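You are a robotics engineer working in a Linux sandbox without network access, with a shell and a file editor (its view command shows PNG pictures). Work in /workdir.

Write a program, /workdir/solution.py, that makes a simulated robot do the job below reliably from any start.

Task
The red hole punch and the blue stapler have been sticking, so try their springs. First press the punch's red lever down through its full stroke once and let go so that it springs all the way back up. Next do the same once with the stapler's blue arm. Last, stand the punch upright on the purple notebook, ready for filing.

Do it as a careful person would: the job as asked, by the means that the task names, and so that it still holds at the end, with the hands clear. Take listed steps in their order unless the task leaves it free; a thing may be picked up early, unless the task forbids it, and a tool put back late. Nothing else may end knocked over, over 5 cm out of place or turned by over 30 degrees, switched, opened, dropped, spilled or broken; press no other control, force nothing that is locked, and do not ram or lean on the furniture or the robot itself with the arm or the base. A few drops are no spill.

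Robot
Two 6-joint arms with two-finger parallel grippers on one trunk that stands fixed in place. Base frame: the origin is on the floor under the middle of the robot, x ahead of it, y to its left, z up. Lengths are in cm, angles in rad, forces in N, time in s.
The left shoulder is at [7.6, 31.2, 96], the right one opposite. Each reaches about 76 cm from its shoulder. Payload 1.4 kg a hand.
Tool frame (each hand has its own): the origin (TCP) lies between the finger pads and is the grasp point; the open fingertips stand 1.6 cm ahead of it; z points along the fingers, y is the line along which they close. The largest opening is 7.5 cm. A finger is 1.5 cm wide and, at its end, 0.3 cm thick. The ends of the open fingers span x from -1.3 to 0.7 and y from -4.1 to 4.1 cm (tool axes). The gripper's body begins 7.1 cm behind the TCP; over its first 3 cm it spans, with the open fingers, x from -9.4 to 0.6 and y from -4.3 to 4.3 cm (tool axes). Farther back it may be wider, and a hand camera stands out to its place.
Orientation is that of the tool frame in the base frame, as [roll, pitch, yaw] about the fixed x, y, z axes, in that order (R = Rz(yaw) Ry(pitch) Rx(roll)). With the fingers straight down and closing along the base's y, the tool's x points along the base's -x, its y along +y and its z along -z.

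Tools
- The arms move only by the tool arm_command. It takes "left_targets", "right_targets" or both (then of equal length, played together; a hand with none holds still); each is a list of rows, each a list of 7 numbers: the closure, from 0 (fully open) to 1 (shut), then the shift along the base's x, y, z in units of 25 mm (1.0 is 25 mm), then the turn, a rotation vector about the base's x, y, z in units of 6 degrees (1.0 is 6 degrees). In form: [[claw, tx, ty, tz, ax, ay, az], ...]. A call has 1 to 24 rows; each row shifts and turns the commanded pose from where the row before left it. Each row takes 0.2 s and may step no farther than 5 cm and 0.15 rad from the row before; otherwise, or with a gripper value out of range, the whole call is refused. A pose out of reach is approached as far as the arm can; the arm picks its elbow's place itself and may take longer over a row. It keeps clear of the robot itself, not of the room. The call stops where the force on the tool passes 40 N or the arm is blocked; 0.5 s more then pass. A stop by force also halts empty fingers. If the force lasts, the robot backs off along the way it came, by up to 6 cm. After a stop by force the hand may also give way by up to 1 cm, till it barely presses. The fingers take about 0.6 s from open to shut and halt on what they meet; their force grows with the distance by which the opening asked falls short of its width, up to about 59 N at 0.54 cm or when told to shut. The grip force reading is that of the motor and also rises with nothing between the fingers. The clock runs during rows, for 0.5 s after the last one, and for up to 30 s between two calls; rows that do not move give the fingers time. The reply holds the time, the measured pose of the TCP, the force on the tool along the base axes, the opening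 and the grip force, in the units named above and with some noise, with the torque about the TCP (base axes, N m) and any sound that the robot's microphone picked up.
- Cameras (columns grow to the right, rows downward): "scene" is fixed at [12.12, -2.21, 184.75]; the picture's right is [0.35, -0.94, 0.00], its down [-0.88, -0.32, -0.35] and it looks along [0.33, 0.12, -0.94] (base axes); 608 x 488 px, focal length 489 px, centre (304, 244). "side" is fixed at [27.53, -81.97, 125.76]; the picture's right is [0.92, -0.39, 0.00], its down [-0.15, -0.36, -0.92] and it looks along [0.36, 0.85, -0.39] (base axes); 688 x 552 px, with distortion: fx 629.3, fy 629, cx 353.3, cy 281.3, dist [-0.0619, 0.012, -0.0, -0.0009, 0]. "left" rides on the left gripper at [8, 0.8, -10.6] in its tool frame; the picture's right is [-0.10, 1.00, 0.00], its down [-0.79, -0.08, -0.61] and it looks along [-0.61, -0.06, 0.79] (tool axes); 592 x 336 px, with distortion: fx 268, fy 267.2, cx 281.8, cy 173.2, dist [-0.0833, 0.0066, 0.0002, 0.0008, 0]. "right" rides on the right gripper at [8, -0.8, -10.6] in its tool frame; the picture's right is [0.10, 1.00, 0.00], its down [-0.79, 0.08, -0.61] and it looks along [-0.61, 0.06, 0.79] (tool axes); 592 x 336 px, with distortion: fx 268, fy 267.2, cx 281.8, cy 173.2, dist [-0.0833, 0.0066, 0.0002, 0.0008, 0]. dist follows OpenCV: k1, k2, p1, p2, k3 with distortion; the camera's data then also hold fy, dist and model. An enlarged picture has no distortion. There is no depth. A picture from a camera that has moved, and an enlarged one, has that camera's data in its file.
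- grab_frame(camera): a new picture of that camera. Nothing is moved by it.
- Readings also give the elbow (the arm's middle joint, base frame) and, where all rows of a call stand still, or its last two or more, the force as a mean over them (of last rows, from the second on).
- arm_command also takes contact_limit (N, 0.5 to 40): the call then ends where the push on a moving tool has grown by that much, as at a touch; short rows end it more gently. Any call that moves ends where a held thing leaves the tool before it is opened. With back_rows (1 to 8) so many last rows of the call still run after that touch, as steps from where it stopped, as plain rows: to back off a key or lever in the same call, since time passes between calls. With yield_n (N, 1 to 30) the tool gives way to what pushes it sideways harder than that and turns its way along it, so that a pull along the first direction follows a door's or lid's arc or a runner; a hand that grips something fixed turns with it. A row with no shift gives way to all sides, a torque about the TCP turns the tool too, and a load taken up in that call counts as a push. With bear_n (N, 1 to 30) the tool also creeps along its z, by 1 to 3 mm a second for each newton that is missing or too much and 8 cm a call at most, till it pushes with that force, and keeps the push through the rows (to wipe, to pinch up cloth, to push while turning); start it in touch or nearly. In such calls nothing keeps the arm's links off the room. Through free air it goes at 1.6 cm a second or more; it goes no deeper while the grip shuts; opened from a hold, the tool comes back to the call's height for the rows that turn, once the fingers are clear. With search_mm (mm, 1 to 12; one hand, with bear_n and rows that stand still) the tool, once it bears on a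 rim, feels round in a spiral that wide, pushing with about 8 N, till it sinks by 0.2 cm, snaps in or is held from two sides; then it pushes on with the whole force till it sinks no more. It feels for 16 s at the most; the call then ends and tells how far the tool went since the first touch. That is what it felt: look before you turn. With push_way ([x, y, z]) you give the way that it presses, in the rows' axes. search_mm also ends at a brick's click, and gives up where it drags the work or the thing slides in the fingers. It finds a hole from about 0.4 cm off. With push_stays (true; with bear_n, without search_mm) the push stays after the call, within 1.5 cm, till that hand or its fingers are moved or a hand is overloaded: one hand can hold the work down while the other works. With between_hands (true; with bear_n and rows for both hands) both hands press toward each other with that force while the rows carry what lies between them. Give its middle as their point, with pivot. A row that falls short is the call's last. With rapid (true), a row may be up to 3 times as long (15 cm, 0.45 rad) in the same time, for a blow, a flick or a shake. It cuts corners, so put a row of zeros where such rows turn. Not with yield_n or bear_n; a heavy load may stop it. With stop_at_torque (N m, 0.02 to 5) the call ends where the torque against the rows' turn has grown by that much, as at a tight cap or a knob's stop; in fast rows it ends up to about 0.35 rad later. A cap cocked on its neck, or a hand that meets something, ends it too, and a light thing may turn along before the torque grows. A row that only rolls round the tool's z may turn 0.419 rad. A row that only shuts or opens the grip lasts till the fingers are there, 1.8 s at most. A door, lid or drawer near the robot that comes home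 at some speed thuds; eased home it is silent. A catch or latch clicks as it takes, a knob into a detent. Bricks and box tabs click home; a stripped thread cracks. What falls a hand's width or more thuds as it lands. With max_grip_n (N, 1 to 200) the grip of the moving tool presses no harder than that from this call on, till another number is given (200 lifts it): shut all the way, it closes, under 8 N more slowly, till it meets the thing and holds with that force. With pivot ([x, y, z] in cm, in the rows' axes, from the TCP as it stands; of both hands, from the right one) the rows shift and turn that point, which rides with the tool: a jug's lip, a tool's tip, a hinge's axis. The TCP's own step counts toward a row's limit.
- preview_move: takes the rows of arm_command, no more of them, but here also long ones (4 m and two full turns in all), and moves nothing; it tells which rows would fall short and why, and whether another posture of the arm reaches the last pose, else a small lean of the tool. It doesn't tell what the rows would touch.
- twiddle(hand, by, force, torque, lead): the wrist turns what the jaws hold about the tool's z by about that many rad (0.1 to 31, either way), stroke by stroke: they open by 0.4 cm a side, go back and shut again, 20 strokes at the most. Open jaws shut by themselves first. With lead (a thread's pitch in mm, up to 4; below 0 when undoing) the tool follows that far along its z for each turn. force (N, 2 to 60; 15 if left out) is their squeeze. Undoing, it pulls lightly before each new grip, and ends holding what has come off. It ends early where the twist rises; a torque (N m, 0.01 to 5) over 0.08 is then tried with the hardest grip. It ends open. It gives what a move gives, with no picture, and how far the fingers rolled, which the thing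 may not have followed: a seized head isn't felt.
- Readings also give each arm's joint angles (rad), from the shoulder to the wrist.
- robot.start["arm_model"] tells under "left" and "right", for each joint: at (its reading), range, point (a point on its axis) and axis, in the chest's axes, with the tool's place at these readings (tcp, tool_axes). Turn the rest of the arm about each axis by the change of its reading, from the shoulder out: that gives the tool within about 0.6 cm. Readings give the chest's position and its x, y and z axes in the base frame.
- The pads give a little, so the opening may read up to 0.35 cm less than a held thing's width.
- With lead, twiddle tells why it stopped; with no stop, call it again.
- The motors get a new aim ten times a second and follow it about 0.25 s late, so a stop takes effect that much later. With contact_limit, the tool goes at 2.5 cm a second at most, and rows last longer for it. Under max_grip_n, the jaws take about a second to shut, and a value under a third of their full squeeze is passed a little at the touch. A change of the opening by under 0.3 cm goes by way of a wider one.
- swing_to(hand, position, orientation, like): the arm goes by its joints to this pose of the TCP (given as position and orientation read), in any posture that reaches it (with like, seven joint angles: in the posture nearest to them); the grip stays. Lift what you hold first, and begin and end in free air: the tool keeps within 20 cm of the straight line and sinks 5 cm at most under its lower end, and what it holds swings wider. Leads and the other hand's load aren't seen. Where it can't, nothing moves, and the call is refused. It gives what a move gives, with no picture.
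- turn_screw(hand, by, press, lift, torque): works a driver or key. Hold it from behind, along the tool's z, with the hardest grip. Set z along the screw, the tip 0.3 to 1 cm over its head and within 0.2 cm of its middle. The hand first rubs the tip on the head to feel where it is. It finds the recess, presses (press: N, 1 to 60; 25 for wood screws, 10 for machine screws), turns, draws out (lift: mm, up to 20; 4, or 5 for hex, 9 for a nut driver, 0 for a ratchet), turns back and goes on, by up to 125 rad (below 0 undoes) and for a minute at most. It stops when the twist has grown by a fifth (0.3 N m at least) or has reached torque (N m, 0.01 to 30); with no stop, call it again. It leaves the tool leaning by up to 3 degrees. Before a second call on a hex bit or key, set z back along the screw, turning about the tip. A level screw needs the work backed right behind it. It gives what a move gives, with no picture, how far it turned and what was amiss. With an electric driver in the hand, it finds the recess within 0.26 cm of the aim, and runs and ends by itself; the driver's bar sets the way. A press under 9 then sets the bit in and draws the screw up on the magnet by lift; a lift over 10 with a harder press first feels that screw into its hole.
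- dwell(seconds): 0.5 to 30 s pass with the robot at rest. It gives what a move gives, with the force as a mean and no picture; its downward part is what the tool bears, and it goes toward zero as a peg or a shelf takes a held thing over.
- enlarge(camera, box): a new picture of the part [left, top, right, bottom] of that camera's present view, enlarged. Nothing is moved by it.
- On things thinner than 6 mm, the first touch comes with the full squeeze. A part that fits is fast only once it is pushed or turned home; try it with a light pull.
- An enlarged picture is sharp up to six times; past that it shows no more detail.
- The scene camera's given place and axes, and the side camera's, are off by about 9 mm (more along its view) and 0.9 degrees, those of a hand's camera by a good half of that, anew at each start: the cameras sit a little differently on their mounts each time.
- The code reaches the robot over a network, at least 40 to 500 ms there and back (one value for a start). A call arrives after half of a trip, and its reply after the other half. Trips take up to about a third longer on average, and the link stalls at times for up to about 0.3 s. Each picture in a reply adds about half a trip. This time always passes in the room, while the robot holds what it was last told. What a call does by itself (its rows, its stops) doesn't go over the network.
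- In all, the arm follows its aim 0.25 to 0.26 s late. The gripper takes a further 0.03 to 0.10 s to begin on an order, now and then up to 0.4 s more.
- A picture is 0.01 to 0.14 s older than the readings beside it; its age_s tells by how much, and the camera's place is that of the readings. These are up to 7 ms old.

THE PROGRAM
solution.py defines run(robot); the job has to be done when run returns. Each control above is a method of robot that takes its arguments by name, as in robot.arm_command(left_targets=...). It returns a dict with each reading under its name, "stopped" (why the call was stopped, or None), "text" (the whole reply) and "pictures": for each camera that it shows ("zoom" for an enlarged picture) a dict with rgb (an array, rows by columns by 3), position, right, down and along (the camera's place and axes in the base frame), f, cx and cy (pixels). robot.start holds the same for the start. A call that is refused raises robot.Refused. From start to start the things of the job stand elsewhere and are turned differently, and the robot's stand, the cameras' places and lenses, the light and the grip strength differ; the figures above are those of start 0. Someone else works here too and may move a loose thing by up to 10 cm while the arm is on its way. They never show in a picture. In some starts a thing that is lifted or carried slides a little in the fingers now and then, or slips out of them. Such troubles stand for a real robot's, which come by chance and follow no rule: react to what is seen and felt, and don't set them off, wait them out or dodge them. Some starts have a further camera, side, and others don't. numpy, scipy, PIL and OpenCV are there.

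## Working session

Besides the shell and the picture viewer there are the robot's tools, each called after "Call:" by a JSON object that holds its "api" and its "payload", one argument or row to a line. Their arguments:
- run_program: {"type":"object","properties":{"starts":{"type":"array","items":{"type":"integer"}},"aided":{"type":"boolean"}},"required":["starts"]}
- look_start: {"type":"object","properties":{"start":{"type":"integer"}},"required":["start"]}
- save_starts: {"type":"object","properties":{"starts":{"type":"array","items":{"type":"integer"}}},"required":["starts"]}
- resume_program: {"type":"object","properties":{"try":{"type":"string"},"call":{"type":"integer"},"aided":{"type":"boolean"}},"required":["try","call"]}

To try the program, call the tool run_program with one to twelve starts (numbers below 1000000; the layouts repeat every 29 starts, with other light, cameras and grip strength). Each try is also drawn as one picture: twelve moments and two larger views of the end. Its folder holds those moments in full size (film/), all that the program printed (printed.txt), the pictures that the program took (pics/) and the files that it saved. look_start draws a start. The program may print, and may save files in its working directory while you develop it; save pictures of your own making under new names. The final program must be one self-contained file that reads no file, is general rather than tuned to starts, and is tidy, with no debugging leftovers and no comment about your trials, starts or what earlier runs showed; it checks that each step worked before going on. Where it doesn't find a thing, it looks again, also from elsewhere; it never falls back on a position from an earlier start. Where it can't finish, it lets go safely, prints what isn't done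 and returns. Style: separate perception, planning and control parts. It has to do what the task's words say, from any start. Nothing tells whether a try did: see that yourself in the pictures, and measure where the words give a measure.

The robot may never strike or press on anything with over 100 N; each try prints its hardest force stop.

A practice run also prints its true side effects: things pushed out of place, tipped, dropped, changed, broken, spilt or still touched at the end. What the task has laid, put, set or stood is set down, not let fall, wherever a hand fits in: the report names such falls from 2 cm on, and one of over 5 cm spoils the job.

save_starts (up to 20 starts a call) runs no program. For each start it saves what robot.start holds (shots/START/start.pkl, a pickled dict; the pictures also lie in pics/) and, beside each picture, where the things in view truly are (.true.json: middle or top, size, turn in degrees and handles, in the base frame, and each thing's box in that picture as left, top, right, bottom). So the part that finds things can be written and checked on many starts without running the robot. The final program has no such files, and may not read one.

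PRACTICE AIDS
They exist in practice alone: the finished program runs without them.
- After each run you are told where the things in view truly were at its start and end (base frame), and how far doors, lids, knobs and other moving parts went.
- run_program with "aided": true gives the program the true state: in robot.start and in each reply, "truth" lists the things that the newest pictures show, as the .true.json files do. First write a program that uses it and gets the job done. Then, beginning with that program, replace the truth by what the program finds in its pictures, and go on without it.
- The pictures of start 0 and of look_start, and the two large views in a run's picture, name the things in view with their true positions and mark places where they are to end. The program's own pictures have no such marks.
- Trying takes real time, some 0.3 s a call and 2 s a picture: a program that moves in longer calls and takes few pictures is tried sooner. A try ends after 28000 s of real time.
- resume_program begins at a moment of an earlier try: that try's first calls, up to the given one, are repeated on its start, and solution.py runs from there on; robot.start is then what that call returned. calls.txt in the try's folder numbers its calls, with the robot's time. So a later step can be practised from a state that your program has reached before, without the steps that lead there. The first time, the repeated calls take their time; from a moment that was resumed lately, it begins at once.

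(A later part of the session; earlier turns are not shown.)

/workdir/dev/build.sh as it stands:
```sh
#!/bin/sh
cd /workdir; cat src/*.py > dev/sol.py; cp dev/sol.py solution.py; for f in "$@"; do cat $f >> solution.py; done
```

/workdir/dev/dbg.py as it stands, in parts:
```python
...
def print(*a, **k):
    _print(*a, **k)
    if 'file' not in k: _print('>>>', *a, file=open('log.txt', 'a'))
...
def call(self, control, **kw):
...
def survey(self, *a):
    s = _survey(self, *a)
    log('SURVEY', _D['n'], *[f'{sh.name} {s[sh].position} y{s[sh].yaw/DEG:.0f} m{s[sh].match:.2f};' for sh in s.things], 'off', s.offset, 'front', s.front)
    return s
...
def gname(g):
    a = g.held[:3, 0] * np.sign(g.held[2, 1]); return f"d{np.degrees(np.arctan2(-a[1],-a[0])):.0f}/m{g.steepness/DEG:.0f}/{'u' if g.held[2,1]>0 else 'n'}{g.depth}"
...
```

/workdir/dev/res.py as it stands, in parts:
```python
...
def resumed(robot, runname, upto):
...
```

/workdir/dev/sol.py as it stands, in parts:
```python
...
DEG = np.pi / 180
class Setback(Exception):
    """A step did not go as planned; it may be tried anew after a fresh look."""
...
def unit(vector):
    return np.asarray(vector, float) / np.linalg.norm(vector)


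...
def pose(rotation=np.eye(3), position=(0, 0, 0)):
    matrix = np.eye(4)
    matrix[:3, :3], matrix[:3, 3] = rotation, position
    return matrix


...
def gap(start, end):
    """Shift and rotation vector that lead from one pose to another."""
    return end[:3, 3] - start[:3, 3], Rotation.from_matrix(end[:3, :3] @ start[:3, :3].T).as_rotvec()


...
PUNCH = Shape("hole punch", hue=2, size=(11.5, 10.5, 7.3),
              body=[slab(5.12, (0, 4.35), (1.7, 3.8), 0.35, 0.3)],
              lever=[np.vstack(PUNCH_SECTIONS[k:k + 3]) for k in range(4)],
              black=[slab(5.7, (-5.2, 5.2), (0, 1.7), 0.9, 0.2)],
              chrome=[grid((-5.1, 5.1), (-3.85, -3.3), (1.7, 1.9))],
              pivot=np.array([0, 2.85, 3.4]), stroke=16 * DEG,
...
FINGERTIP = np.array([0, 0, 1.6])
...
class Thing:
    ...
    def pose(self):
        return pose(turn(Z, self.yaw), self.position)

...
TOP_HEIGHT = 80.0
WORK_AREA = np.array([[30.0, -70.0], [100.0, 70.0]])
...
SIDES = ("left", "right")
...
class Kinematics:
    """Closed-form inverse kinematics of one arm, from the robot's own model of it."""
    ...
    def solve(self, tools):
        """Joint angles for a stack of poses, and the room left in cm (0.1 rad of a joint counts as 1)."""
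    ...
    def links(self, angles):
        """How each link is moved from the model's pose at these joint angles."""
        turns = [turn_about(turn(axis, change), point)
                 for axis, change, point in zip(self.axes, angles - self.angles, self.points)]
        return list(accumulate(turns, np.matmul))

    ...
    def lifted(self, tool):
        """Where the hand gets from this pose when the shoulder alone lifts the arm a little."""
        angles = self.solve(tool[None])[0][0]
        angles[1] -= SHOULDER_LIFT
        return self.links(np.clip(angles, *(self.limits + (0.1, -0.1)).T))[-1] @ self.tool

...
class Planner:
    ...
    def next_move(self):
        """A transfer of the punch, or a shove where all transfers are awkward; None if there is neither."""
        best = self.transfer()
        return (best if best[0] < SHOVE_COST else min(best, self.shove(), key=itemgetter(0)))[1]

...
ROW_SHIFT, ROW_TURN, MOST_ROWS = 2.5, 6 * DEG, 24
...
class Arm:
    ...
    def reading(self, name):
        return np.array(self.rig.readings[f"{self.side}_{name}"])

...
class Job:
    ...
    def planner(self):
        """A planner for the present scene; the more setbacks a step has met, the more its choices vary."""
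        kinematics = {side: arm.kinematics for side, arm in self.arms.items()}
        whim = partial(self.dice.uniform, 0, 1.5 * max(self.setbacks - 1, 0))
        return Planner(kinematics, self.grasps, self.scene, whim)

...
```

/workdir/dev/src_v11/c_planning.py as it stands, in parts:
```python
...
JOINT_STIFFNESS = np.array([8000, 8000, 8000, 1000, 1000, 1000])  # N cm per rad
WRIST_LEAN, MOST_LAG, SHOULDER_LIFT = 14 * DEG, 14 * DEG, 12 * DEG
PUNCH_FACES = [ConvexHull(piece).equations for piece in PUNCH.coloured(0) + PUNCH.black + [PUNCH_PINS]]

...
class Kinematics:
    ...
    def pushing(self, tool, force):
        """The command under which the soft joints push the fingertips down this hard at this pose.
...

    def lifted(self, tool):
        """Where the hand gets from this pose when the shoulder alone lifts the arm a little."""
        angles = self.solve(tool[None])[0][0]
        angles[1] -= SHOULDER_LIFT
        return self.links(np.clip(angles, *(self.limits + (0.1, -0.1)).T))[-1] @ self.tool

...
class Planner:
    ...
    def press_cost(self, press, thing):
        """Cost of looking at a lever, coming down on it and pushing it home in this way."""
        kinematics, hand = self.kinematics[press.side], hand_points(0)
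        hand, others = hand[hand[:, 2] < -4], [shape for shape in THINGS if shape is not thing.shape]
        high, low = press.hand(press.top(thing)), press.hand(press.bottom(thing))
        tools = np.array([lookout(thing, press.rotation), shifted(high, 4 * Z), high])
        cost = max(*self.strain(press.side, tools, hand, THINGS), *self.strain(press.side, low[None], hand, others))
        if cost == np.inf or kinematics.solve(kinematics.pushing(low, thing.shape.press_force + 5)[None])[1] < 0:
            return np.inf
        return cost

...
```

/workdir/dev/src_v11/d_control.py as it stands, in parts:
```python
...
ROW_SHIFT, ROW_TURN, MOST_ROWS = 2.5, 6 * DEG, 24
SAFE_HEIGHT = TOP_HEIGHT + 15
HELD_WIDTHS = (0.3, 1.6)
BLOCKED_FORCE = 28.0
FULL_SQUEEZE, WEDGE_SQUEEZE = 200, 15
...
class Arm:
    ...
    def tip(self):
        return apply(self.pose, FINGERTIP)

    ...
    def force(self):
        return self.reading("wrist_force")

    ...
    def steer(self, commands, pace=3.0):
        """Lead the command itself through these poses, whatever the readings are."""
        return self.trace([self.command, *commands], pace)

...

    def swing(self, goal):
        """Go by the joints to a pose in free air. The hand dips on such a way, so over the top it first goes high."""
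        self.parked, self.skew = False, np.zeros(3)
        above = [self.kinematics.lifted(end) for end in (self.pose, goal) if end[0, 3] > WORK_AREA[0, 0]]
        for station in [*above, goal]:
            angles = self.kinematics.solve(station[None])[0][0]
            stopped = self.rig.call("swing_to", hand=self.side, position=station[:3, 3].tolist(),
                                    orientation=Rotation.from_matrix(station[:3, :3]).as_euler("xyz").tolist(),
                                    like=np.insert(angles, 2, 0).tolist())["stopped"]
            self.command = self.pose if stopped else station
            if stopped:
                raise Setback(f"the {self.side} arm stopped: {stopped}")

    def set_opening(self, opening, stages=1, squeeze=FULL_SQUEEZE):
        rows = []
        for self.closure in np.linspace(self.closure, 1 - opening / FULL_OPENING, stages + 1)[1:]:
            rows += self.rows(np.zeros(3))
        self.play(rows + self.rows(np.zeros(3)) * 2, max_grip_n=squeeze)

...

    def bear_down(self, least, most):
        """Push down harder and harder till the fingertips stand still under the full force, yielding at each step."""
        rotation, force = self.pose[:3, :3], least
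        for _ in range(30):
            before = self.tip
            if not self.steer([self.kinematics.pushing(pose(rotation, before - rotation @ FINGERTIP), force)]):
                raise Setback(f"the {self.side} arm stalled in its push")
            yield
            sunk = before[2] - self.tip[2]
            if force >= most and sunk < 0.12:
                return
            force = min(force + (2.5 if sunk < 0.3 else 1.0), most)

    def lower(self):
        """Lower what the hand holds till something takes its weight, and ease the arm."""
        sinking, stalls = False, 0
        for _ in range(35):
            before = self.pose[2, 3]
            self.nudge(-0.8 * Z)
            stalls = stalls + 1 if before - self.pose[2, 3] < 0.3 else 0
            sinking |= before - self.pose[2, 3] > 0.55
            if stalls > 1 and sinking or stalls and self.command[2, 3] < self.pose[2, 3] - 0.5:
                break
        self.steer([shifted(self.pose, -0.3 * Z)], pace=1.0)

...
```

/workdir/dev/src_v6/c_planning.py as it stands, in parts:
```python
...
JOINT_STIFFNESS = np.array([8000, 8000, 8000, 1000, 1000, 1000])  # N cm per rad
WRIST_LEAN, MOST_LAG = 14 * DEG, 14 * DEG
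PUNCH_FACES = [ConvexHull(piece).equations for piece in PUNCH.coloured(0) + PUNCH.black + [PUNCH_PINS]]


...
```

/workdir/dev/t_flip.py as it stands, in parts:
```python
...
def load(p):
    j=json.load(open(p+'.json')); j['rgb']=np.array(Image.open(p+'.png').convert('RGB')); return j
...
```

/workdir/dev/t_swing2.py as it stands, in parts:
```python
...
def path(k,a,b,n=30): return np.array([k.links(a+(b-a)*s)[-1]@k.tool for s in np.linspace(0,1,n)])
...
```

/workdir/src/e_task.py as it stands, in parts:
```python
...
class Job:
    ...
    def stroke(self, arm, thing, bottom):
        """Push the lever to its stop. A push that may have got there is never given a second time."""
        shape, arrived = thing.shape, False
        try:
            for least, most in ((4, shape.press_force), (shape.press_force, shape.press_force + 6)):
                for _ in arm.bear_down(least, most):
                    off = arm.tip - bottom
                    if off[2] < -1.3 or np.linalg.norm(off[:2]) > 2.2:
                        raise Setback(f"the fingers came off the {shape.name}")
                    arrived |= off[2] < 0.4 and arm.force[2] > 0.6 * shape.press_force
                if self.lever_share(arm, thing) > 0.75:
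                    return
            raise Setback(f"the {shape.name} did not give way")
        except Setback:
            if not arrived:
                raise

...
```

```bash
cd /workdir && grep -n -B6 -A3 "passed its limit" runs/032_start175/log.txt | sed -E 's/ +/ /g' | cut -c1-190; grep -n -B4 -A1 "passed its limit" runs/011_start4/printed.txt | sed -E 's/ +/ /g' | cut -c1-190; cat > dev/t_bulge.py <<'E'
import sys, glob, pickle
sys.path.insert(0, 'dev')
exec(open('dev/sol.py').read())
rows = []
for f in sorted(glob.glob('runs/04[268]*/dump.pkl') + glob.glob('runs/037*/dump.pkl')):
    D = pickle.load(open(f, 'rb'))
    K = {s: Kinematics(D['start'], s) for s in SIDES}
    cur = {s: pose(Rotation.from_euler('xyz', D['start'][s + '_orientation']).as_matrix(), D['start'][s + '_position']) for s in SIDES}
    for n, c, sd, kw, r, st in D['moves']:
        new = pose(Rotation.from_euler('xyz', r['orientation']).as_matrix(), r['position'])
        if c == 'swing_to':
            k = K[sd]; a, b = k.solve(np.array([cur[sd], new]))[0]
            pts = np.array([(k.links(a + t * (b - a))[-1] @ k.tool)[:3, 3] for t in np.linspace(0, 1, 21)])
            d = unit(pts[-1] - pts[0] + 1e-9); off = pts - pts[0]; off -= np.outer(off @ d, d)
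            rows.append((np.linalg.norm(off, axis=1).max(), np.linalg.norm(pts[10] - (pts[0] + pts[-1]) / 2), pts[:, 2].min() - min(pts[0, 2], pts[-1, 2]), np.degrees(b[0] - a[0]), f[5:-9], n, sd, pts[10].round(0)))
        cur[sd] = new
rows.sort(key=lambda r: -r[0])
for r in rows[:25]: print(*[f'{x:.1f}' if isinstance(x, float) else x for x in r])
print(len(rows))
E
sh dev/build.sh; python3 dev/t_bulge.py
```

```text
92- 88 l [ 0. 0. -0.8] -> [52.87 23.46 93.95] F [ 0.1 0.4 -0.8] w 0.9 sl49 P[54.2, 23.7, 86.4] y-68 t43 (far_down 28 side -35) -0.0 -0.0 
93- 89 l [ 0. 0. -0.8] -> [52.85 23.48 93.76] F [0.5 0.3 4.1] w 0.9 sl49 P[54.2, 23.7, 86.3] y-68 t43 (far_down 28 side -35) -0.0 -0.0 
94- 90 l [ 0. 0. -0.8] -> [53.09 23.42 93.62] F [0.3 0.5 4.5] w 0.9 sl48 P[54.6, 23.7, 86.2] y-67 t42 (far_down 25 side -34) -0.0 -0.0 
95- 91 l [-1.44 0.35 -0.98] -> [53.02 23.52 93.58] F [-3.1 0.8 0.8] w 0.9 sl48 P[54.6, 23.7, 86.2] y-67 t42 (far_down 25 side -34) -0.0 -0.0 
96- 92 l [0. 0. 0.] -> [53. 23.48 93.58] F [-0.2 0.3 1.4] w 0.93 sl48 P[54.6, 23.7, 86.2] y-67 t42 (far_down 25 side -34) -0.0 -0.0 
97- 93 l [-1.91 -0.02 -6.65] -> [54.24 22.94 93.37] F [-6.7 1. 17. ] w 1.5 sl39 P[55.3, 23.4, 86.6] y-70 t48 (far_down 30 side -38) 1.2 -0.0 
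98: 94 l [0. 0. 0.] -> [53.3 23.02 91.2 ] F [-12. 1.8 17. ] w 2.7 sl43 P[56.0, 22.9, 84.5] y-55 t23 (far_down 10 side -20) -0.0 -0.0 : the force on the tool passed its limit at 40 N (the rea
99- 95 l [0. 0. 0.] -> [53.14 23.12 90.99] F [-1.2 0.3 -1.4] w 7.5 sl43 P[55.3, 23.0, 83.4] y-52 t14 (far_down 4 side -13) -0.0 -0.0 
100- 96 l [ 0.16 -0.1 -0.09] -> [53.14 23.07 90.98] F [-2.6 1.1 -0.3] w 7.5 sl43 P[55.3, 23.0, 83.4] y-52 t14 (far_down 4 side -13) -0.0 -0.0 
101- 97 l [-3.91 2.42 6.34] -> [50.06 25.33 97.4 ] F [-0.6 -1.5 -3.1] w 7.5 sl41 P[55.0, 23.1, 81.9] y-52 t0 -0.0 -0.0 
102:>>> Trying again: the left arm stopped: stopped in row 2 (left hand): the force on the tool passed its limit at 40 N (the readings are from after the stop); the commanded pose is now the
103- 98 l swing -> [ 48.91 25.36 106.07] F [ 0.5 -0.3 -0.2] w 7.5 sl31 P[55.0, 23.1, 81.9] y-52 t0 -0.0 -0.0 
104- 99 l swing -> [ 21.99 51.88 102.86] F [-2.9 -3.4 -4. ] w 7.5 sl75 P[55.0, 23.1, 81.9] y-52 t0 -0.0 -0.0 
105-SURVEY 101 hole punch [54.68 23.07 79.98] y-51 m0.95; stapler [59.07 10.31 80. ] y-89 m0.97; notebook [ 60.69 -20.53 79.97] y175 m0.98; off [1.26 1.08 0. ] front [-0.01 45.6 ]
1:Trying again: the left arm stopped: stopped in row 3 (left hand): the force on the tool passed its limit at 40 N (the readings are from after the stop); the commanded pose is now the measu
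2-hole punch: pressed to 0.99, back at 0.21
29.1 29.6 -1.5 -113.3 046_start331 116 left [ 60.  32. 103.]
29.1 29.6 -1.4 -111.9 042_start302 93 left [ 60.  33. 103.]
28.1 28.7 -1.2 -107.6 037_start250 93 left [ 60.  32. 103.]
28.0 28.8 -1.1 -108.4 048_start26 98 left [ 59.  37. 103.]
27.9 28.5 -1.1 108.0 042_start232 79 right [ 59. -31. 103.]
27.8 28.6 -1.2 -110.2 048_start22 95 left [ 59.  34. 103.]
27.6 28.7 -0.4 117.0 037_start232 86 right [ 57. -35. 105.]
27.6 28.5 -1.2 113.3 046_start319 80 right [ 58. -34. 103.]
27.0 28.0 -0.7 -109.4 042_start310 95 left [ 58.  36. 104.]
26.8 27.4 -1.3 -103.3 046_start321 95 left [ 59.  34. 103.]
26.7 27.4 -2.2 106.2 037_start252 82 right [ 57. -36. 102.]
26.6 27.3 -0.9 110.2 042_start297 126 right [ 58. -32. 103.]
26.4 26.8 -1.6 -95.0 037_start234 98 left [ 60.  35. 102.]
26.4 27.4 -0.7 99.2 048_start24 76 right [ 58. -36. 104.]
26.0 27.0 -0.7 -111.3 037_start249 95 left [ 57.  37. 104.]
26.0 26.8 -1.6 96.9 037_start251 63 right [ 57. -35. 102.]
26.0 26.9 -1.1 111.7 046_start320 118 right [ 56. -35. 103.]
25.8 26.8 -0.5 -111.3 046_start336 115 left [ 57.  37. 104.]
25.8 26.7 -1.1 114.8 046_start329 101 right [ 55. -35. 103.]
25.7 26.1 -2.1 -104.7 037_start241 119 left [ 57.  33. 102.]
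25.6 26.2 -1.4 106.5 037_start247 63 right [ 57. -32. 103.]
25.6 26.2 -1.4 106.3 042_start305 64 right [ 57. -32. 103.]
25.5 26.1 -1.0 102.2 046_start326 101 right [ 58. -33. 103.]
25.2 25.8 -1.2 -101.2 042_start301 98 left [ 58.  33. 103.]
24.9 25.9 -1.2 104.2 046_start323 63 right [ 55. -35. 103.]
690
```

```bash
cd /workdir && cat > dev/x10.py <<'E'

def experiment(robot):
    job = resumed(robot, '048_start24', 63)
    job.arms['left'].parked = job.arms['right'].parked = True
    job.offsets = [np.array([0.29, -0.22, 0])]
    job.facings[PUNCH] = 30 * DEG
    job.survey(PUNCH)
    move = job.planner.next_move()
    arm = job.arms[move.side]; k = arm.kinematics
    goal = job.scene[PUNCH].pose @ move.grasp.hover
    top = k.lifted(goal)
    print(move.side, gname(move.grasp), 'limits', k.limits.tolist())
    for name, T in (('now', arm.pose), ('top', top), ('goal', goal)):
        a, room = k.solve(T[None]); print(name, T[:3, 3], 'z axis', T[:3, 2], 'angles', a[0], 'room', room)
    def go(T, like=True):
        a = k.solve(T[None])[0][0]
        kw = dict(like=np.insert(a, 2, 0).tolist()) if like else {}
        try:
            r = job.rig.call("swing_to", hand=arm.side, position=T[:3, 3].tolist(), orientation=Rotation.from_matrix(T[:3, :3]).as_euler("xyz").tolist(), **kw)
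            print('  ok', arm.pose[:3, 3], arm.reading('joint angles'), r['stopped']); return True
        except Setback as e: print('  ', e); return False
    home = arm.pose
    print('direct to top'); 
    if not go(top):
        a, b = k.solve(np.array([home, top]))[0]
        mid = k.links((a + b) / 2)[-1] @ k.tool
        print('halfway', mid[:3, 3]); go(mid); print('then top'); 
        if go(top):
            print('goal'); go(goal); print('top'); go(top); print('home direct')
            if not go(home): go(mid); go(home)
E
sh dev/build.sh dev/dbg.py dev/res.py dev/x10.py
```

```text
(no output)
```

Call:
{"api": "resume_program", "payload": {
  "try": "048_start24",
  "call": 63,
  "aided": true
}}

```text
start 24: the program ran to its end; ended at 90 s after 5 calls; force stops 0; side effects: none; picture: runs/052_start24/film.png
truly, at the start (base frame, cm): hole punch lever middle [61.0, 28.4, 85.8], turned to -0.0 degrees (shut 0.0, open 16.0); stapler arm middle [64.1, 10.0, 84.1], turned to -0.0 degrees (shut 0.0, open 9.0); hole punch middle [60.5, 29.3, 81.9], turned 30.0 degrees; notebook middle [62.3, -22.4, 80.6], turned 104.0 degrees; sponge middle [63.7, -40.0, 81.6]; mug middle [65.7, -3.0, 84.7], turned 150.0 degrees; spray bottle middle [81.7, -38.0, 93.5], turned -90.0 degrees; spray bottle trigger middle [81.7, -34.3, 102.5], turned to -0.0 degrees (shut 0.0, open 20.0)
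truly, at the end (base frame, cm): hole punch lever middle [61.0, 28.4, 85.8], turned to -0.0 degrees (shut 0.0, open 16.0); stapler arm middle [64.1, 10.0, 84.1], turned to -0.0 degrees (shut 0.0, open 9.0); hole punch middle [60.5, 29.3, 81.9], turned 30.0 degrees; notebook middle [62.3, -22.4, 80.6], turned 104.0 degrees; spray bottle trigger middle [81.7, -34.3, 102.5], turned to -0.0 degrees (shut 0.0, open 20.0); sponge middle [63.7, -40.0, 81.6]; spray bottle middle [81.7, -38.0, 93.5], turned -90.0 degrees; mug middle [65.7, -3.0, 84.7], turned 150.0 degrees; tumbler middle [83.7, -10.0, 84.6], turned 0.0 degrees; lid middle [83.7, 3.0, 101.0], turned -90.0 degrees
truly, parts that move: hole punch lever turns from 0 (shut) to 16 (open) degrees: -0 at the start, -0 to 16 on the way, -0 at the end; stapler arm turns from 0 (shut) to 9 (open) degrees: -0 at the start, -0 to 9 on the way, -0 at the end; spray bottle trigger turns from 0 (shut) to 20 (open) degrees: -0 at the start, -0 to -0 on the way, -0 at the end; top sideboard drawer slides from 0 (shut) to 308 (open) mm: 0 at the start, 0 to 0 on the way, 0 at the end
right d-59/m0/n1.3 limits [[-2.58309, 3.01942], [-1.53589, 2.05949], [0.03491, 3.05433], [-1.53589, 1.53589], [0.03491, 3.10669], [-2.05949, 2.05949]]
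now [ 22.17 -52.17 103.03] z axis [ 0.15 -0.21 -0.97] angles [-0.94 -0.05  1.66  1.27  1.57 -0.01] room [2.66]
top [ 54.83  17.92 110.49] z axis [0.51 0.86 0.09] angles [ 0.77  0.76  1.38 -0.65  1.31 -1.8 ] room [2.62]
goal [55.95 19.01 96.36] z axis [ 0.51  0.85 -0.11] angles [ 0.77  0.97  1.38 -0.65  1.31 -1.8 ] room [2.62]
direct to top
   swing_to was refused: it found no way there; nothing moved
halfway [ 60.47 -35.77 103.07]
  ok [ 60.22 -35.65 103.5 ] [-0.08  0.34  0.    1.52  0.31  1.45 -0.9 ] None
then top
   swing_to was refused: it found no way there; nothing moved
```

```bash
cd /workdir && python3 - <<'E'
s = open('dev/x10.py').read()
i = s.index("    print('direct to top')")
s = s[:i] + '''    def prev(T):
        sh, ro = gap(arm.pose, T)
        r = robot.preview_move(**{arm.side + '_targets': [[0, *(sh / 2.5), *(ro / ROW_TURN)]]}); print(r['text'][-500:])
    prev(top)
    a = k.solve(top[None])[0][0]
    def var(j, d):
        b = a.copy(); b[j] += d; return k.links(b)[-1] @ k.tool
    for name, T, like in (('top nolike', top, False), ('goal', goal, True), ('lift 6', var(1, 0.1), True), ('lift 18', var(1, -0.1), True), ('pitch+', var(3, 0.1), True), ('pitch-', var(3, -0.1), True), ('roll+', var(5, 0.2), True), ('roll0', var(5, 1.8), True), ('swivel', var(0, -0.2), True), ('yaw', var(4, 0.2), True)):
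        print(name)
        if go(T, like):
            if name == 'goal':
                print(' goal -> top'); go(top)
            go(home)
'''
open('dev/x10.py', 'w').write(s)
E
sh dev/build.sh dev/dbg.py dev/res.py dev/x10.py
```

```text
(no output)
```

Call:
{"api": "resume_program", "payload": {
  "try": "048_start24",
  "call": 63,
  "aided": true
}}

```text
start 24: the program ran to its end; ended at 113 s after 19 calls; force stops 0; side effects: none; picture: runs/053_start24/film.png
truly, at the start (base frame, cm): hole punch lever middle [61.0, 28.4, 85.8], turned to -0.0 degrees (shut 0.0, open 16.0); stapler arm middle [64.1, 10.0, 84.1], turned to -0.0 degrees (shut 0.0, open 9.0); hole punch middle [60.5, 29.3, 81.9], turned 30.0 degrees; notebook middle [62.3, -22.4, 80.6], turned 104.0 degrees; sponge middle [63.7, -40.0, 81.6]; mug middle [65.7, -3.0, 84.7], turned 150.0 degrees; spray bottle middle [81.7, -38.0, 93.5], turned -90.0 degrees; spray bottle trigger middle [81.7, -34.3, 102.5], turned to -0.0 degrees (shut 0.0, open 20.0)
truly, at the end (base frame, cm): hole punch lever middle [61.0, 28.4, 85.8], turned to -0.0 degrees (shut 0.0, open 16.0); stapler arm middle [64.1, 10.0, 84.1], turned to -0.0 degrees (shut 0.0, open 9.0); hole punch middle [60.5, 29.3, 81.9], turned 30.0 degrees; notebook middle [62.3, -22.4, 80.6], turned 104.0 degrees
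truly, parts that move: hole punch lever turns from 0 (shut) to 16 (open) degrees: -0 at the start, -0 to -0 on the way, -0 at the end; stapler arm turns from 0 (shut) to 9 (open) degrees: -0 at the start, -0 to -0 on the way, -0 at the end; spray bottle trigger turns from 0 (shut) to 20 (open) degrees: -0 at the start, -0 to -0 on the way, -0 at the end; top sideboard drawer slides from 0 (shut) to 308 (open) mm: 0 at the start, 0 to 0 on the way, 0 at the end
right d-59/m0/n1.3 limits [[-2.58309, 3.01942], [-1.53589, 2.05949], [0.03491, 3.05433], [-1.53589, 1.53589], [0.03491, 3.10669], [-2.05949, 2.05949]]
now [ 22.17 -52.17 103.03] z axis [ 0.15 -0.21 -0.97] angles [-0.94 -0.05  1.66  1.27  1.57 -0.01] room [2.66]
top [ 54.85  17.91 110.49] z axis [0.51 0.86 0.09] angles [ 0.77  0.76  1.38 -0.65  1.31 -1.8 ] room [2.61]
goal [55.97 19.   96.36] z axis [ 0.51  0.85 -0.11] angles [ 0.77  0.97  1.38 -0.65  1.31 -1.8 ] room [2.61]
right hand would fall short: row 1 (row 1: joint 4 at its end (1 is at the shoulder); short by 69.4 cm and 2.601 rad; another posture of the arm reaches the last pose)
top nolike
   swing_to was refused: it found no way there; nothing moved
goal
  ok [55.63 19.06 96.78] [ 0.78  0.95  0.    1.39 -0.65  1.31 -1.79] None
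 goal -> top
  ok [ 54.72  18.01 110.57] [ 0.78  0.75  0.    1.38 -0.65  1.31 -1.8 ] None
  ok [ 22.44 -52.46 103.1 ] [-0.94 -0.04  0.    1.65  1.26  1.57 -0.01] None
lift 6
  ok [ 55.26  18.77 104.27] [ 0.78  0.84  0.    1.39 -0.65  1.31 -1.8 ] None
  ok [ 22.38 -52.47 103.04] [-0.94 -0.04  0.    1.66  1.26  1.57 -0.01] None
lift 18
   swing_to was refused: it found no way there; nothing moved
pitch+
  ok [ 54.66  18.04 108.24] [ 0.78  0.74  0.    1.39 -0.55  1.32 -1.79] None
  ok [ 22.39 -52.39 103.11] [-0.94 -0.04  0.    1.66  1.26  1.57 -0.02] None
pitch-
   swing_to was refused: it found no way there; nothing moved
roll+
  ok [ 54.66  17.85 110.19] [ 0.78  0.74  0.    1.39 -0.65  1.31 -1.6 ] None
  ok [ 22.32 -52.11 102.7 ] [-0.93 -0.04  0.    1.67  1.26  1.57 -0.01] None
roll0
  ok [ 51.16  20.45 105.44] [ 0.78  0.74  0.    1.38 -0.65  1.31  0.01] None
  ok [ 22.43 -52.46 103.09] [-0.94 -0.04  0.    1.65  1.26  1.57 -0.02] None
swivel
   swing_to was refused: it found no way there; nothing moved
yaw
   swing_to was refused: it found no way there; nothing moved
```

```bash
cd /workdir && python3 - <<'E'
def sub(path, old, new):
    s = open(path).read(); assert s.count(old) == 1, (path, old, s.count(old)); open(path, 'w').write(s.replace(old, new))
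P, C, T = 'src/c_planning.py', 'src/d_control.py', 'src/e_task.py'
sub(P, "WRIST_LEAN, MOST_LAG, SHOULDER_LIFT = 14 * DEG, 14 * DEG, 12 * DEG\n", "WRIST_LEAN, MOST_LAG = 14 * DEG, 14 * DEG\nSPARE_FORCE = 5.0\n")
sub(P, '''    def lifted(self, tool):
        """Where the hand gets from this pose when the shoulder alone lifts the arm a little."""
        angles = self.solve(tool[None])[0][0]
        angles[1] -= SHOULDER_LIFT
''', '''    def lifted(self, tool, lift):
        """Where the hand gets from this pose when the shoulder alone lifts the arm by this angle."""
        angles = self.solve(tool[None])[0][0]
        angles[1] -= lift
''')
sub(P, '''        if cost == np.inf or kinematics.solve(kinematics.pushing(low, thing.shape.press_force + 5)[None])[1] < 0:
''', '''        hardest = thing.shape.press_force + SPARE_FORCE
        if cost == np.inf or kinematics.solve(kinematics.pushing(low, hardest)[None])[1] < 0:
''')
sub(C, "SAFE_HEIGHT = TOP_HEIGHT + 15\n", "SAFE_HEIGHT = TOP_HEIGHT + 15\nSHOULDER_LIFTS = np.radians([12, 9, 6])\n")
s = open(C).read()
a, b = s.index("    def swing(self, goal):"), s.index("    def set_opening(")
s = s[:a] + '''    def swing_to_first(self, stations):
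        """Go by the joints to the first of these poses that the robot finds a way to."""
        for station in stations:
            angles = self.kinematics.solve(station[None])[0][0]
            try:
                stopped = self.rig.call("swing_to", hand=self.side, position=station[:3, 3].tolist(),
                                        orientation=Rotation.from_matrix(station[:3, :3]).as_euler("xyz").tolist(),
                                        like=np.insert(angles, 2, 0).tolist())["stopped"]
            except Setback:
                continue
            self.command = self.pose if stopped else station
            if stopped:
                raise Setback(f"the {self.side} arm stopped: {stopped}")
            return
        raise Setback(f"the {self.side} arm finds no way there")

    def swing(self, goal):
        """Go by the joints to a pose in free air. The hand dips on such a way, so over the top it first goes high."""
        self.parked, self.skew = False, np.zeros(3)
        for end in (self.pose, goal):
            if end[0, 3] > WORK_AREA[0, 0]:
                self.swing_to_first(self.kinematics.lifted(end, lift) for lift in SHOULDER_LIFTS)
        self.swing_to_first([goal])

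''' + s[b:]
a, b = s.index("    def bear_down("), s.index("    def lower(self):")
s = s[:a] + '''    def bear_down(self, force, enough):
        """Push down harder and harder, yielding at each step, till the fingertips stay put under enough force.

        The push goes on after one jolt that stops the arm.
        """
        rotation, still, stops = self.pose[:3, :3], 0, 0
        while force < enough + SPARE_FORCE and (force < enough or still < 2):
            before = self.tip
            command = self.kinematics.pushing(pose(rotation, before - rotation @ FINGERTIP), force)
            try:
                stops += not self.steer([command])
            except Setback:
                stops += 1
            if stops > 1:
                raise Setback(f"the {self.side} arm was stopped in its push")
            yield
            sunk = before[2] - self.tip[2]
            still = still + 1 if sunk < 0.15 else 0
            if force >= enough and still > 1:
                return
            force += 2.5 if sunk < 0.3 else 1.0

''' + s[b:]
s = s.replace("while force < enough + SPARE_FORCE and (force < enough or still < 2):", "while force <= enough + SPARE_FORCE:")
open(C, 'w').write(s)
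sub(T, '''            for least, most in ((4, shape.press_force), (shape.press_force, shape.press_force + 6)):
                for _ in arm.bear_down(least, most):
''', '''            for first, enough in ((4, shape.press_force), (shape.press_force, shape.press_force + 3)):
                for _ in arm.bear_down(first, enough):
''')
E
sh dev/build.sh && python3 dev/lint.py; sh dev/build.sh dev/dbg.py
```

```text
unused ['_', '__getitem__', '__init__', '__setitem__', 'run']
undefined []
1616 lines 
```

Call:
{"api": "run_program", "payload": {
  "starts": [22,24,51,53,55,80,82,84,109,111,115,143],
  "aided": true
}}

```text
start 22: the program ran to its end; ended at 254 s after 155 calls; force stops 0; side effects: none; picture: runs/054_start22/film.png
truly, at the start (base frame, cm): hole punch lever middle [65.2, 27.8, 85.8], turned to -0.0 degrees (shut 0.0, open 16.0); stapler arm middle [59.1, 10.0, 84.1], turned to -0.0 degrees (shut 0.0, open 9.0); hole punch middle [64.6, 28.6, 81.9], turned 35.0 degrees; notebook middle [61.0, -22.0, 80.6], turned 0.0 degrees; sponge middle [58.7, -40.0, 81.6]; mug middle [60.7, -3.0, 84.7], turned 150.0 degrees; spray bottle middle [76.7, -38.0, 93.5], turned -90.0 degrees; spray bottle trigger middle [76.7, -34.3, 102.5], turned to -0.0 degrees (shut 0.0, open 20.0); tumbler middle [78.7, -10.0, 84.6], turned 0.0 degrees
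truly, at the end (base frame, cm): hole punch lever middle [59.4, -21.6, 87.1], turned to -0.0 degrees (shut 0.0, open 16.0); stapler arm middle [59.1, 10.0, 84.1], turned to -0.0 degrees (shut 0.0, open 9.0); hole punch middle [60.4, -21.4, 83.2], turned -80.0 degrees; notebook middle [61.0, -22.0, 80.6], turned 0.0 degrees; sponge middle [58.7, -40.0, 81.6]
truly, parts that move: hole punch lever turns from 0 (shut) to 16 (open) degrees: -0 at the start, -0 to 16 on the way, -0 at the end; stapler arm turns from 0 (shut) to 9 (open) degrees: -0 at the start, -0 to 9 on the way, -0 at the end; spray bottle trigger turns from 0 (shut) to 20 (open) degrees: -0 at the start, -0 to -0 on the way, -0 at the end; top sideboard drawer slides from 0 (shut) to 308 (open) mm: 0 at the start, 0 to 0 on the way, 0 at the end
Trying again: the hole punch does not stand as it did
Done.

start 24: the program ran to its end; ended at 153 s after 104 calls; force stops 0; side effects: none; picture: runs/054_start24/film.png
truly, at the start (base frame, cm): hole punch lever middle [61.0, 28.4, 85.8], turned to -0.0 degrees (shut 0.0, open 16.0); stapler arm middle [64.1, 10.0, 84.1], turned to -0.0 degrees (shut 0.0, open 9.0); hole punch middle [60.5, 29.3, 81.9], turned 30.0 degrees; notebook middle [62.3, -22.4, 80.6], turned 104.0 degrees; sponge middle [63.7, -40.0, 81.6]; mug middle [65.7, -3.0, 84.7], turned 150.0 degrees; spray bottle middle [81.7, -38.0, 93.5], turned -90.0 degrees; spray bottle trigger middle [81.7, -34.3, 102.5], turned to -0.0 degrees (shut 0.0, open 20.0)
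truly, at the end (base frame, cm): hole punch lever middle [61.4, -22.0, 87.1], turned to -0.0 degrees (shut 0.0, open 16.0); stapler arm middle [64.1, 10.0, 84.1], turned to -0.0 degrees (shut 0.0, open 9.0); hole punch middle [62.4, -21.7, 83.2], turned -72.0 degrees; notebook middle [62.3, -22.4, 80.6], turned 104.0 degrees
truly, parts that move: hole punch lever turns from 0 (shut) to 16 (open) degrees: -0 at the start, -0 to 16 on the way, -0 at the end; stapler arm turns from 0 (shut) to 9 (open) degrees: -0 at the start, -0 to 9 on the way, -0 at the end; spray bottle trigger turns from 0 (shut) to 20 (open) degrees: -0 at the start, -0 to -0 on the way, -0 at the end; top sideboard drawer slides from 0 (shut) to 308 (open) mm: 0 at the start, 0 to 0 on the way, 0 at the end; right sideboard door turns from 0 (shut) to 108 (open) degrees: 0 at the start, 0 to 0 on the way, 0 at the end
Done.

start 51: the program ran to its end; ended at 160 s after 95 calls; force stops 0; side effects: none; picture: runs/054_start51/film.png
truly, at the start (base frame, cm): hole punch lever middle [65.2, 27.8, 85.8], turned to -0.0 degrees (shut 0.0, open 16.0); stapler arm middle [59.1, 10.0, 84.1], turned to -0.0 degrees (shut 0.0, open 9.0); hole punch middle [64.6, 28.6, 81.9], turned 35.0 degrees; notebook middle [61.0, -22.0, 80.6], turned 0.0 degrees; sponge middle [58.7, -40.0, 81.6]; mug middle [60.7, -3.0, 84.7], turned 150.0 degrees; spray bottle middle [76.7, -38.0, 93.5], turned -90.0 degrees; spray bottle trigger middle [76.7, -34.3, 102.5], turned to -0.0 degrees (shut 0.0, open 20.0); stapler middle [59.0, 10.0, 81.6], turned 0.0 degrees; tumbler middle [78.7, -10.0, 84.6], turned 0.0 degrees
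truly, at the end (base frame, cm): hole punch lever middle [60.3, -22.7, 87.1], turned to -0.0 degrees (shut 0.0, open 16.0); stapler arm middle [59.1, 10.0, 84.1], turned to -0.0 degrees (shut 0.0, open 9.0); hole punch middle [61.1, -22.1, 83.2], turned -52.0 degrees; notebook middle [61.0, -22.0, 80.6], turned 0.0 degrees; sponge middle [58.7, -40.0, 81.6]
truly, parts that move: hole punch lever turns from 0 (shut) to 16 (open) degrees: -0 at the start, -0 to 16 on the way, -0 at the end; stapler arm turns from 0 (shut) to 9 (open) degrees: -0 at the start, -0 to 9 on the way, -0 at the end; spray bottle trigger turns from 0 (shut) to 20 (open) degrees: -0 at the start, -0 to -0 on the way, -0 at the end; top sideboard drawer slides from 0 (shut) to 308 (open) mm: 0 at the start, 0 to 0 on the way, 0 at the end
Done.

start 53: the program ran to its end; ended at 140 s after 104 calls; force stops 0; side effects: none; picture: runs/054_start53/film.png
truly, at the start (base frame, cm): hole punch lever middle [61.0, 28.4, 85.8], turned to -0.0 degrees (shut 0.0, open 16.0); stapler arm middle [64.1, 10.0, 84.1], turned to -0.0 degrees (shut 0.0, open 9.0); hole punch middle [60.5, 29.3, 81.9], turned 30.0 degrees; notebook middle [62.3, -22.4, 80.6], turned 104.0 degrees; sponge middle [63.7, -40.0, 81.6]; mug middle [65.7, -3.0, 84.7], turned 150.0 degrees; spray bottle middle [81.7, -38.0, 93.5], turned -90.0 degrees; spray bottle trigger middle [81.7, -34.3, 102.5], turned to -0.0 degrees (shut 0.0, open 20.0)
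truly, at the end (base frame, cm): hole punch lever middle [61.4, -22.2, 87.1], turned to -0.0 degrees (shut 0.0, open 16.0); stapler arm middle [64.1, 10.0, 84.1], turned to -0.0 degrees (shut 0.0, open 9.0); hole punch middle [62.4, -21.8, 83.2], turned -70.0 degrees; notebook middle [62.3, -22.4, 80.6], turned 104.0 degrees
truly, parts that move: hole punch lever turns from 0 (shut) to 16 (open) degrees: -0 at the start, -0 to 16 on the way, -0 at the end; stapler arm turns from 0 (shut) to 9 (open) degrees: -0 at the start, -0 to 9 on the way, -0 at the end; spray bottle trigger turns from 0 (shut) to 20 (open) degrees: -0 at the start, -0 to -0 on the way, -0 at the end; top sideboard drawer slides from 0 (shut) to 308 (open) mm: 0 at the start, 0 to 0 on the way, 0 at the end
Done.

start 55: the program ran to its end; ended at 162 s after 98 calls; force stops 0; side effects: none; picture: runs/054_start55/film.png
truly, at the start (base frame, cm): hole punch lever middle [61.3, 26.8, 85.8], turned to -0.0 degrees (shut 0.0, open 16.0); stapler arm middle [59.1, 10.0, 84.1], turned to -0.0 degrees (shut 0.0, open 9.0); hole punch middle [61.6, 25.8, 81.9], turned -161.0 degrees; notebook middle [61.0, -22.0, 80.6], turned 0.0 degrees; sponge middle [58.7, -40.0, 81.6]; mug middle [60.7, -3.0, 84.7], turned 150.0 degrees; spray bottle middle [76.7, -38.0, 93.5], turned -90.0 degrees; spray bottle trigger middle [76.7, -34.3, 102.5], turned to -0.0 degrees (shut 0.0, open 20.0); stapler middle [59.0, 10.0, 81.6], turned 0.0 degrees; tumbler middle [78.7, -10.0, 84.6], turned 0.0 degrees
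truly, at the end (base frame, cm): hole punch lever middle [61.1, -20.2, 87.1], turned to -0.0 degrees (shut 0.0, open 16.0); stapler arm middle [59.1, 10.0, 84.1], turned to -0.0 degrees (shut 0.0, open 9.0); hole punch middle [61.1, -21.2, 83.2], turned -179.0 degrees; notebook middle [61.0, -22.0, 80.6], turned 0.0 degrees; sponge middle [58.7, -40.0, 81.6]
truly, parts that move: hole punch lever turns from 0 (shut) to 16 (open) degrees: -0 at the start, -0 to 16 on the way, -0 at the end; stapler arm turns from 0 (shut) to 9 (open) degrees: -0 at the start, -0 to 9 on the way, -0 at the end; spray bottle trigger turns from 0 (shut) to 20 (open) degrees: -0 at the start, -0 to -0 on the way, -0 at the end; top sideboard drawer slides from 0 (shut) to 308 (open) mm: 0 at the start, 0 to 0 on the way, 0 at the end
Done.

start 80: the program ran to its end; ended at 150 s after 95 calls; force stops 0; side effects: none; picture: runs/054_start80/film.png
truly, at the start (base frame, cm): hole punch lever middle [65.2, 27.8, 85.8], turned to -0.0 degrees (shut 0.0, open 16.0); stapler arm middle [59.1, 10.0, 84.1], turned to -0.0 degrees (shut 0.0, open 9.0); hole punch middle [64.6, 28.6, 81.9], turned 35.0 degrees; notebook middle [61.0, -22.0, 80.6], turned 0.0 degrees; sponge middle [58.7, -40.0, 81.6]; mug middle [60.7, -3.0, 84.7], turned 150.0 degrees; spray bottle middle [76.7, -38.0, 93.5], turned -90.0 degrees; spray bottle trigger middle [76.7, -34.3, 102.5], turned to -0.0 degrees (shut 0.0, open 20.0); tumbler middle [78.7, -10.0, 84.6], turned 0.0 degrees
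truly, at the end (base frame, cm): hole punch lever middle [60.5, -22.5, 87.1], turned to -0.0 degrees (shut 0.0, open 16.0); stapler arm middle [59.1, 10.0, 84.1], turned to -0.0 degrees (shut 0.0, open 9.0); hole punch middle [61.4, -21.9, 83.2], turned -56.0 degrees; notebook middle [61.0, -22.0, 80.6], turned 0.0 degrees; sponge middle [58.7, -40.0, 81.6]
truly, parts that move: hole punch lever turns from 0 (shut) to 16 (open) degrees: -0 at the start, -0 to 16 on the way, -0 at the end; stapler arm turns from 0 (shut) to 9 (open) degrees: -0 at the start, -0 to 9 on the way, -0 at the end; spray bottle trigger turns from 0 (shut) to 20 (open) degrees: -0 at the start, -0 to -0 on the way, -0 at the end; top sideboard drawer slides from 0 (shut) to 308 (open) mm: 0 at the start, 0 to 0 on the way, 0 at the end
Done.

start 82: the program ran to its end; ended at 174 s after 95 calls; force stops 0; side effects: none; picture: runs/054_start82/film.png
truly, at the start (base frame, cm): hole punch lever middle [61.0, 28.4, 85.8], turned to -0.0 degrees (shut 0.0, open 16.0); stapler arm middle [64.1, 10.0, 84.1], turned to -0.0 degrees (shut 0.0, open 9.0); hole punch middle [60.5, 29.3, 81.9], turned 30.0 degrees; notebook middle [62.3, -22.4, 80.6], turned 104.0 degrees; sponge middle [63.7, -40.0, 81.6]; mug middle [65.7, -3.0, 84.7], turned 150.0 degrees; spray bottle middle [81.7, -38.0, 93.5], turned -90.0 degrees; spray bottle trigger middle [81.7, -34.3, 102.5], turned to -0.0 degrees (shut 0.0, open 20.0)
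truly, at the end (base frame, cm): hole punch lever middle [61.4, -23.3, 87.1], turned to -0.0 degrees (shut 0.0, open 16.0); stapler arm middle [64.1, 10.0, 84.1], turned to -0.0 degrees (shut 0.0, open 9.0); hole punch middle [62.3, -22.8, 83.2], turned -65.0 degrees; notebook middle [62.3, -22.4, 80.6], turned 104.0 degrees
truly, parts that move: hole punch lever turns from 0 (shut) to 16 (open) degrees: -0 at the start, -0 to 16 on the way, -0 at the end; stapler arm turns from 0 (shut) to 9 (open) degrees: -0 at the start, -0 to 9 on the way, -0 at the end; spray bottle trigger turns from 0 (shut) to 20 (open) degrees: -0 at the start, -0 to -0 on the way, -0 at the end; top sideboard drawer slides from 0 (shut) to 308 (open) mm: 0 at the start, 0 to 0 on the way, 0 at the end
Done.

start 84: the program ran to its end; ended at 157 s after 97 calls; force stops 0; side effects: none; picture: runs/054_start84/film.png
truly, at the start (base frame, cm): hole punch lever middle [61.3, 26.8, 85.8], turned to -0.0 degrees (shut 0.0, open 16.0); stapler arm middle [59.1, 10.0, 84.1], turned to -0.0 degrees (shut 0.0, open 9.0); hole punch middle [61.6, 25.8, 81.9], turned -161.0 degrees; notebook middle [61.0, -22.0, 80.6], turned 0.0 degrees; sponge middle [58.7, -40.0, 81.6]; mug middle [60.7, -3.0, 84.7], turned 150.0 degrees; spray bottle middle [76.7, -38.0, 93.5], turned -90.0 degrees; spray bottle trigger middle [76.7, -34.3, 102.5], turned to -0.0 degrees (shut 0.0, open 20.0); stapler middle [59.0, 10.0, 81.6], turned 0.0 degrees; tumbler middle [78.7, -10.0, 84.6], turned 0.0 degrees
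truly, at the end (base frame, cm): hole punch lever middle [61.0, -21.6, 87.1], turned to -0.0 degrees (shut 0.0, open 16.0); stapler arm middle [59.1, 10.0, 84.1], turned to -0.0 degrees (shut 0.0, open 9.0); hole punch middle [61.0, -22.7, 83.2], turned -179.0 degrees; notebook middle [61.0, -22.0, 80.6], turned 0.0 degrees; sponge middle [58.7, -40.0, 81.6]
truly, parts that move: hole punch lever turns from 0 (shut) to 16 (open) degrees: -0 at the start, -0 to 16 on the way, -0 at the end; stapler arm turns from 0 (shut) to 9 (open) degrees: -0 at the start, -0 to 9 on the way, -0 at the end; spray bottle trigger turns from 0 (shut) to 20 (open) degrees: -0 at the start, -0 to -0 on the way, -0 at the end; top sideboard drawer slides from 0 (shut) to 308 (open) mm: 0 at the start, 0 to 0 on the way, 0 at the end
Done.

start 109: the program ran to its end; ended at 159 s after 97 calls; force stops 0; side effects: none; picture: runs/054_start109/film.png
truly, at the start (base frame, cm): hole punch lever middle [65.2, 27.8, 85.8], turned to -0.0 degrees (shut 0.0, open 16.0); stapler arm middle [59.1, 10.0, 84.1], turned to -0.0 degrees (shut 0.0, open 9.0); hole punch middle [64.6, 28.6, 81.9], turned 35.0 degrees; notebook middle [61.0, -22.0, 80.6], turned 0.0 degrees; sponge middle [58.7, -40.0, 81.6]; mug middle [60.7, -3.0, 84.7], turned 150.0 degrees; spray bottle middle [76.7, -38.0, 93.5], turned -90.0 degrees; spray bottle trigger middle [76.7, -34.3, 102.5], turned to -0.0 degrees (shut 0.0, open 20.0); tumbler middle [78.7, -10.0, 84.6], turned 0.0 degrees
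truly, at the end (base frame, cm): hole punch lever middle [60.5, -22.5, 87.1], turned to -0.0 degrees (shut 0.0, open 16.0); stapler arm middle [59.1, 10.0, 84.1], turned to -0.0 degrees (shut 0.0, open 9.0); hole punch middle [61.3, -21.8, 83.2], turned -52.0 degrees; notebook middle [61.0, -22.0, 80.6], turned 0.0 degrees; sponge middle [58.7, -40.0, 81.6]
truly, parts that move: hole punch lever turns from 0 (shut) to 16 (open) degrees: -0 at the start, -0 to 16 on the way, -0 at the end; stapler arm turns from 0 (shut) to 9 (open) degrees: -0 at the start, -0 to 9 on the way, -0 at the end; spray bottle trigger turns from 0 (shut) to 20 (open) degrees: -0 at the start, -0 to -0 on the way, -0 at the end; top sideboard drawer slides from 0 (shut) to 308 (open) mm: 0 at the start, 0 to 0 on the way, 0 at the end
Done.

start 111: the program ran to its end; ended at 145 s after 98 calls; force stops 0; side effects: none; picture: runs/054_start111/film.png
truly, at the start (base frame, cm): hole punch lever middle [61.0, 28.4, 85.8], turned to -0.0 degrees (shut 0.0, open 16.0); stapler arm middle [64.1, 10.0, 84.1], turned to -0.0 degrees (shut 0.0, open 9.0); hole punch middle [60.5, 29.3, 81.9], turned 30.0 degrees; notebook middle [62.3, -22.4, 80.6], turned 104.0 degrees; sponge middle [63.7, -40.0, 81.6]; mug middle [65.7, -3.0, 84.7], turned 150.0 degrees; spray bottle middle [81.7, -38.0, 93.5], turned -90.0 degrees; spray bottle trigger middle [81.7, -34.3, 102.5], turned to -0.0 degrees (shut 0.0, open 20.0)
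truly, at the end (base frame, cm): hole punch lever middle [60.7, -23.2, 87.1], turned to -0.0 degrees (shut 0.0, open 16.0); stapler arm middle [64.1, 10.0, 84.1], turned to -0.0 degrees (shut 0.0, open 9.0); hole punch middle [61.7, -22.9, 83.2], turned -73.0 degrees; notebook middle [62.5, -22.5, 80.6], turned 104.0 degrees
truly, parts that move: hole punch lever turns from 0 (shut) to 16 (open) degrees: -0 at the start, -0 to 16 on the way, -0 at the end; stapler arm turns from 0 (shut) to 9 (open) degrees: -0 at the start, -0 to 9 on the way, -0 at the end; spray bottle trigger turns from 0 (shut) to 20 (open) degrees: -0 at the start, -0 to -0 on the way, -0 at the end; top sideboard drawer slides from 0 (shut) to 308 (open) mm: 0 at the start, 0 to 0 on the way, 0 at the end
Done.

start 115: the program ran to its end; ended at 219 s after 116 calls; force stops 0; side effects: none; picture: runs/054_start115/film.png
truly, at the start (base frame, cm): hole punch lever middle [60.9, 30.1, 85.8], turned to -0.0 degrees (shut 0.0, open 16.0); stapler arm middle [59.1, 15.0, 84.1], turned to -0.0 degrees (shut 0.0, open 9.0); hole punch middle [61.9, 30.0, 81.9], turned -94.0 degrees; notebook middle [61.0, -17.0, 80.6], turned 0.0 degrees; sponge middle [58.7, -35.0, 81.6]; spray bottle middle [76.7, -33.0, 93.5], turned -90.0 degrees; stapler middle [59.0, 15.0, 81.6], turned 0.0 degrees; mug middle [60.7, 2.0, 84.7], turned 150.0 degrees; spray bottle trigger middle [76.7, -29.3, 102.5], turned to -0.0 degrees (shut 0.0, open 20.0)
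truly, at the end (base frame, cm): hole punch lever middle [60.8, -16.1, 87.1], turned to -0.0 degrees (shut 0.0, open 16.0); stapler arm middle [59.1, 15.0, 84.1], turned to -0.0 degrees (shut 0.0, open 9.0); hole punch middle [61.7, -16.6, 83.2], turned -121.0 degrees; notebook middle [61.0, -17.0, 80.6], turned 0.0 degrees
truly, parts that move: hole punch lever turns from 0 (shut) to 16 (open) degrees: -0 at the start, -0 to 16 on the way, -0 at the end; stapler arm turns from 0 (shut) to 9 (open) degrees: -0 at the start, -0 to 9 on the way, -0 at the end; spray bottle trigger turns from 0 (shut) to 20 (open) degrees: -0 at the start, -0 to -0 on the way, -0 at the end; top sideboard drawer slides from 0 (shut) to 308 (open) mm: 0 at the start, 0 to 0 on the way, 0 at the end
Trying again: the hole punch does not stand as it did
Done.

start 143: the program ran to its end; ended at 264 s after 154 calls; force stops 0; side effects: none; picture: runs/054_start143/film.png
truly, at the start (base frame, cm): hole punch lever middle [63.1, 24.8, 85.8], turned to -0.0 degrees (shut 0.0, open 16.0); stapler arm middle [64.1, 10.0, 84.1], turned to -0.0 degrees (shut 0.0, open 9.0); hole punch middle [62.6, 23.9, 81.9], turned 150.0 degrees; notebook middle [63.6, -20.3, 80.6], turned 96.0 degrees; sponge middle [63.7, -40.0, 81.6]; mug middle [65.7, -3.0, 84.7], turned 150.0 degrees; spray bottle middle [81.7, -38.0, 93.5], turned -90.0 degrees; spray bottle trigger middle [81.7, -34.3, 102.5], turned to -0.0 degrees (shut 0.0, open 20.0)
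truly, at the end (base frame, cm): hole punch lever middle [63.9, -17.7, 87.1], turned to -0.0 degrees (shut 0.0, open 16.0); stapler arm middle [64.1, 10.0, 84.1], turned to -0.0 degrees (shut 0.0, open 9.0); hole punch middle [63.9, -18.8, 83.2], turned 180.0 degrees; notebook middle [63.6, -20.3, 80.6], turned 96.0 degrees
truly, parts that move: hole punch lever turns from 0 (shut) to 16 (open) degrees: -0 at the start, -0 to 16 on the way, -0 at the end; stapler arm turns from 0 (shut) to 9 (open) degrees: -0 at the start, -0 to 9 on the way, -0 at the end; spray bottle trigger turns from 0 (shut) to 20 (open) degrees: -0 at the start, -0 to -0 on the way, -0 at the end; top sideboard drawer slides from 0 (shut) to 308 (open) mm: 0 at the start, 0 to 0 on the way, 0 at the end
Trying again: the left arm stopped: stopped in row 10 (left hand): the held thing left the tool; the commanded pose is now the measured one
Done.
```

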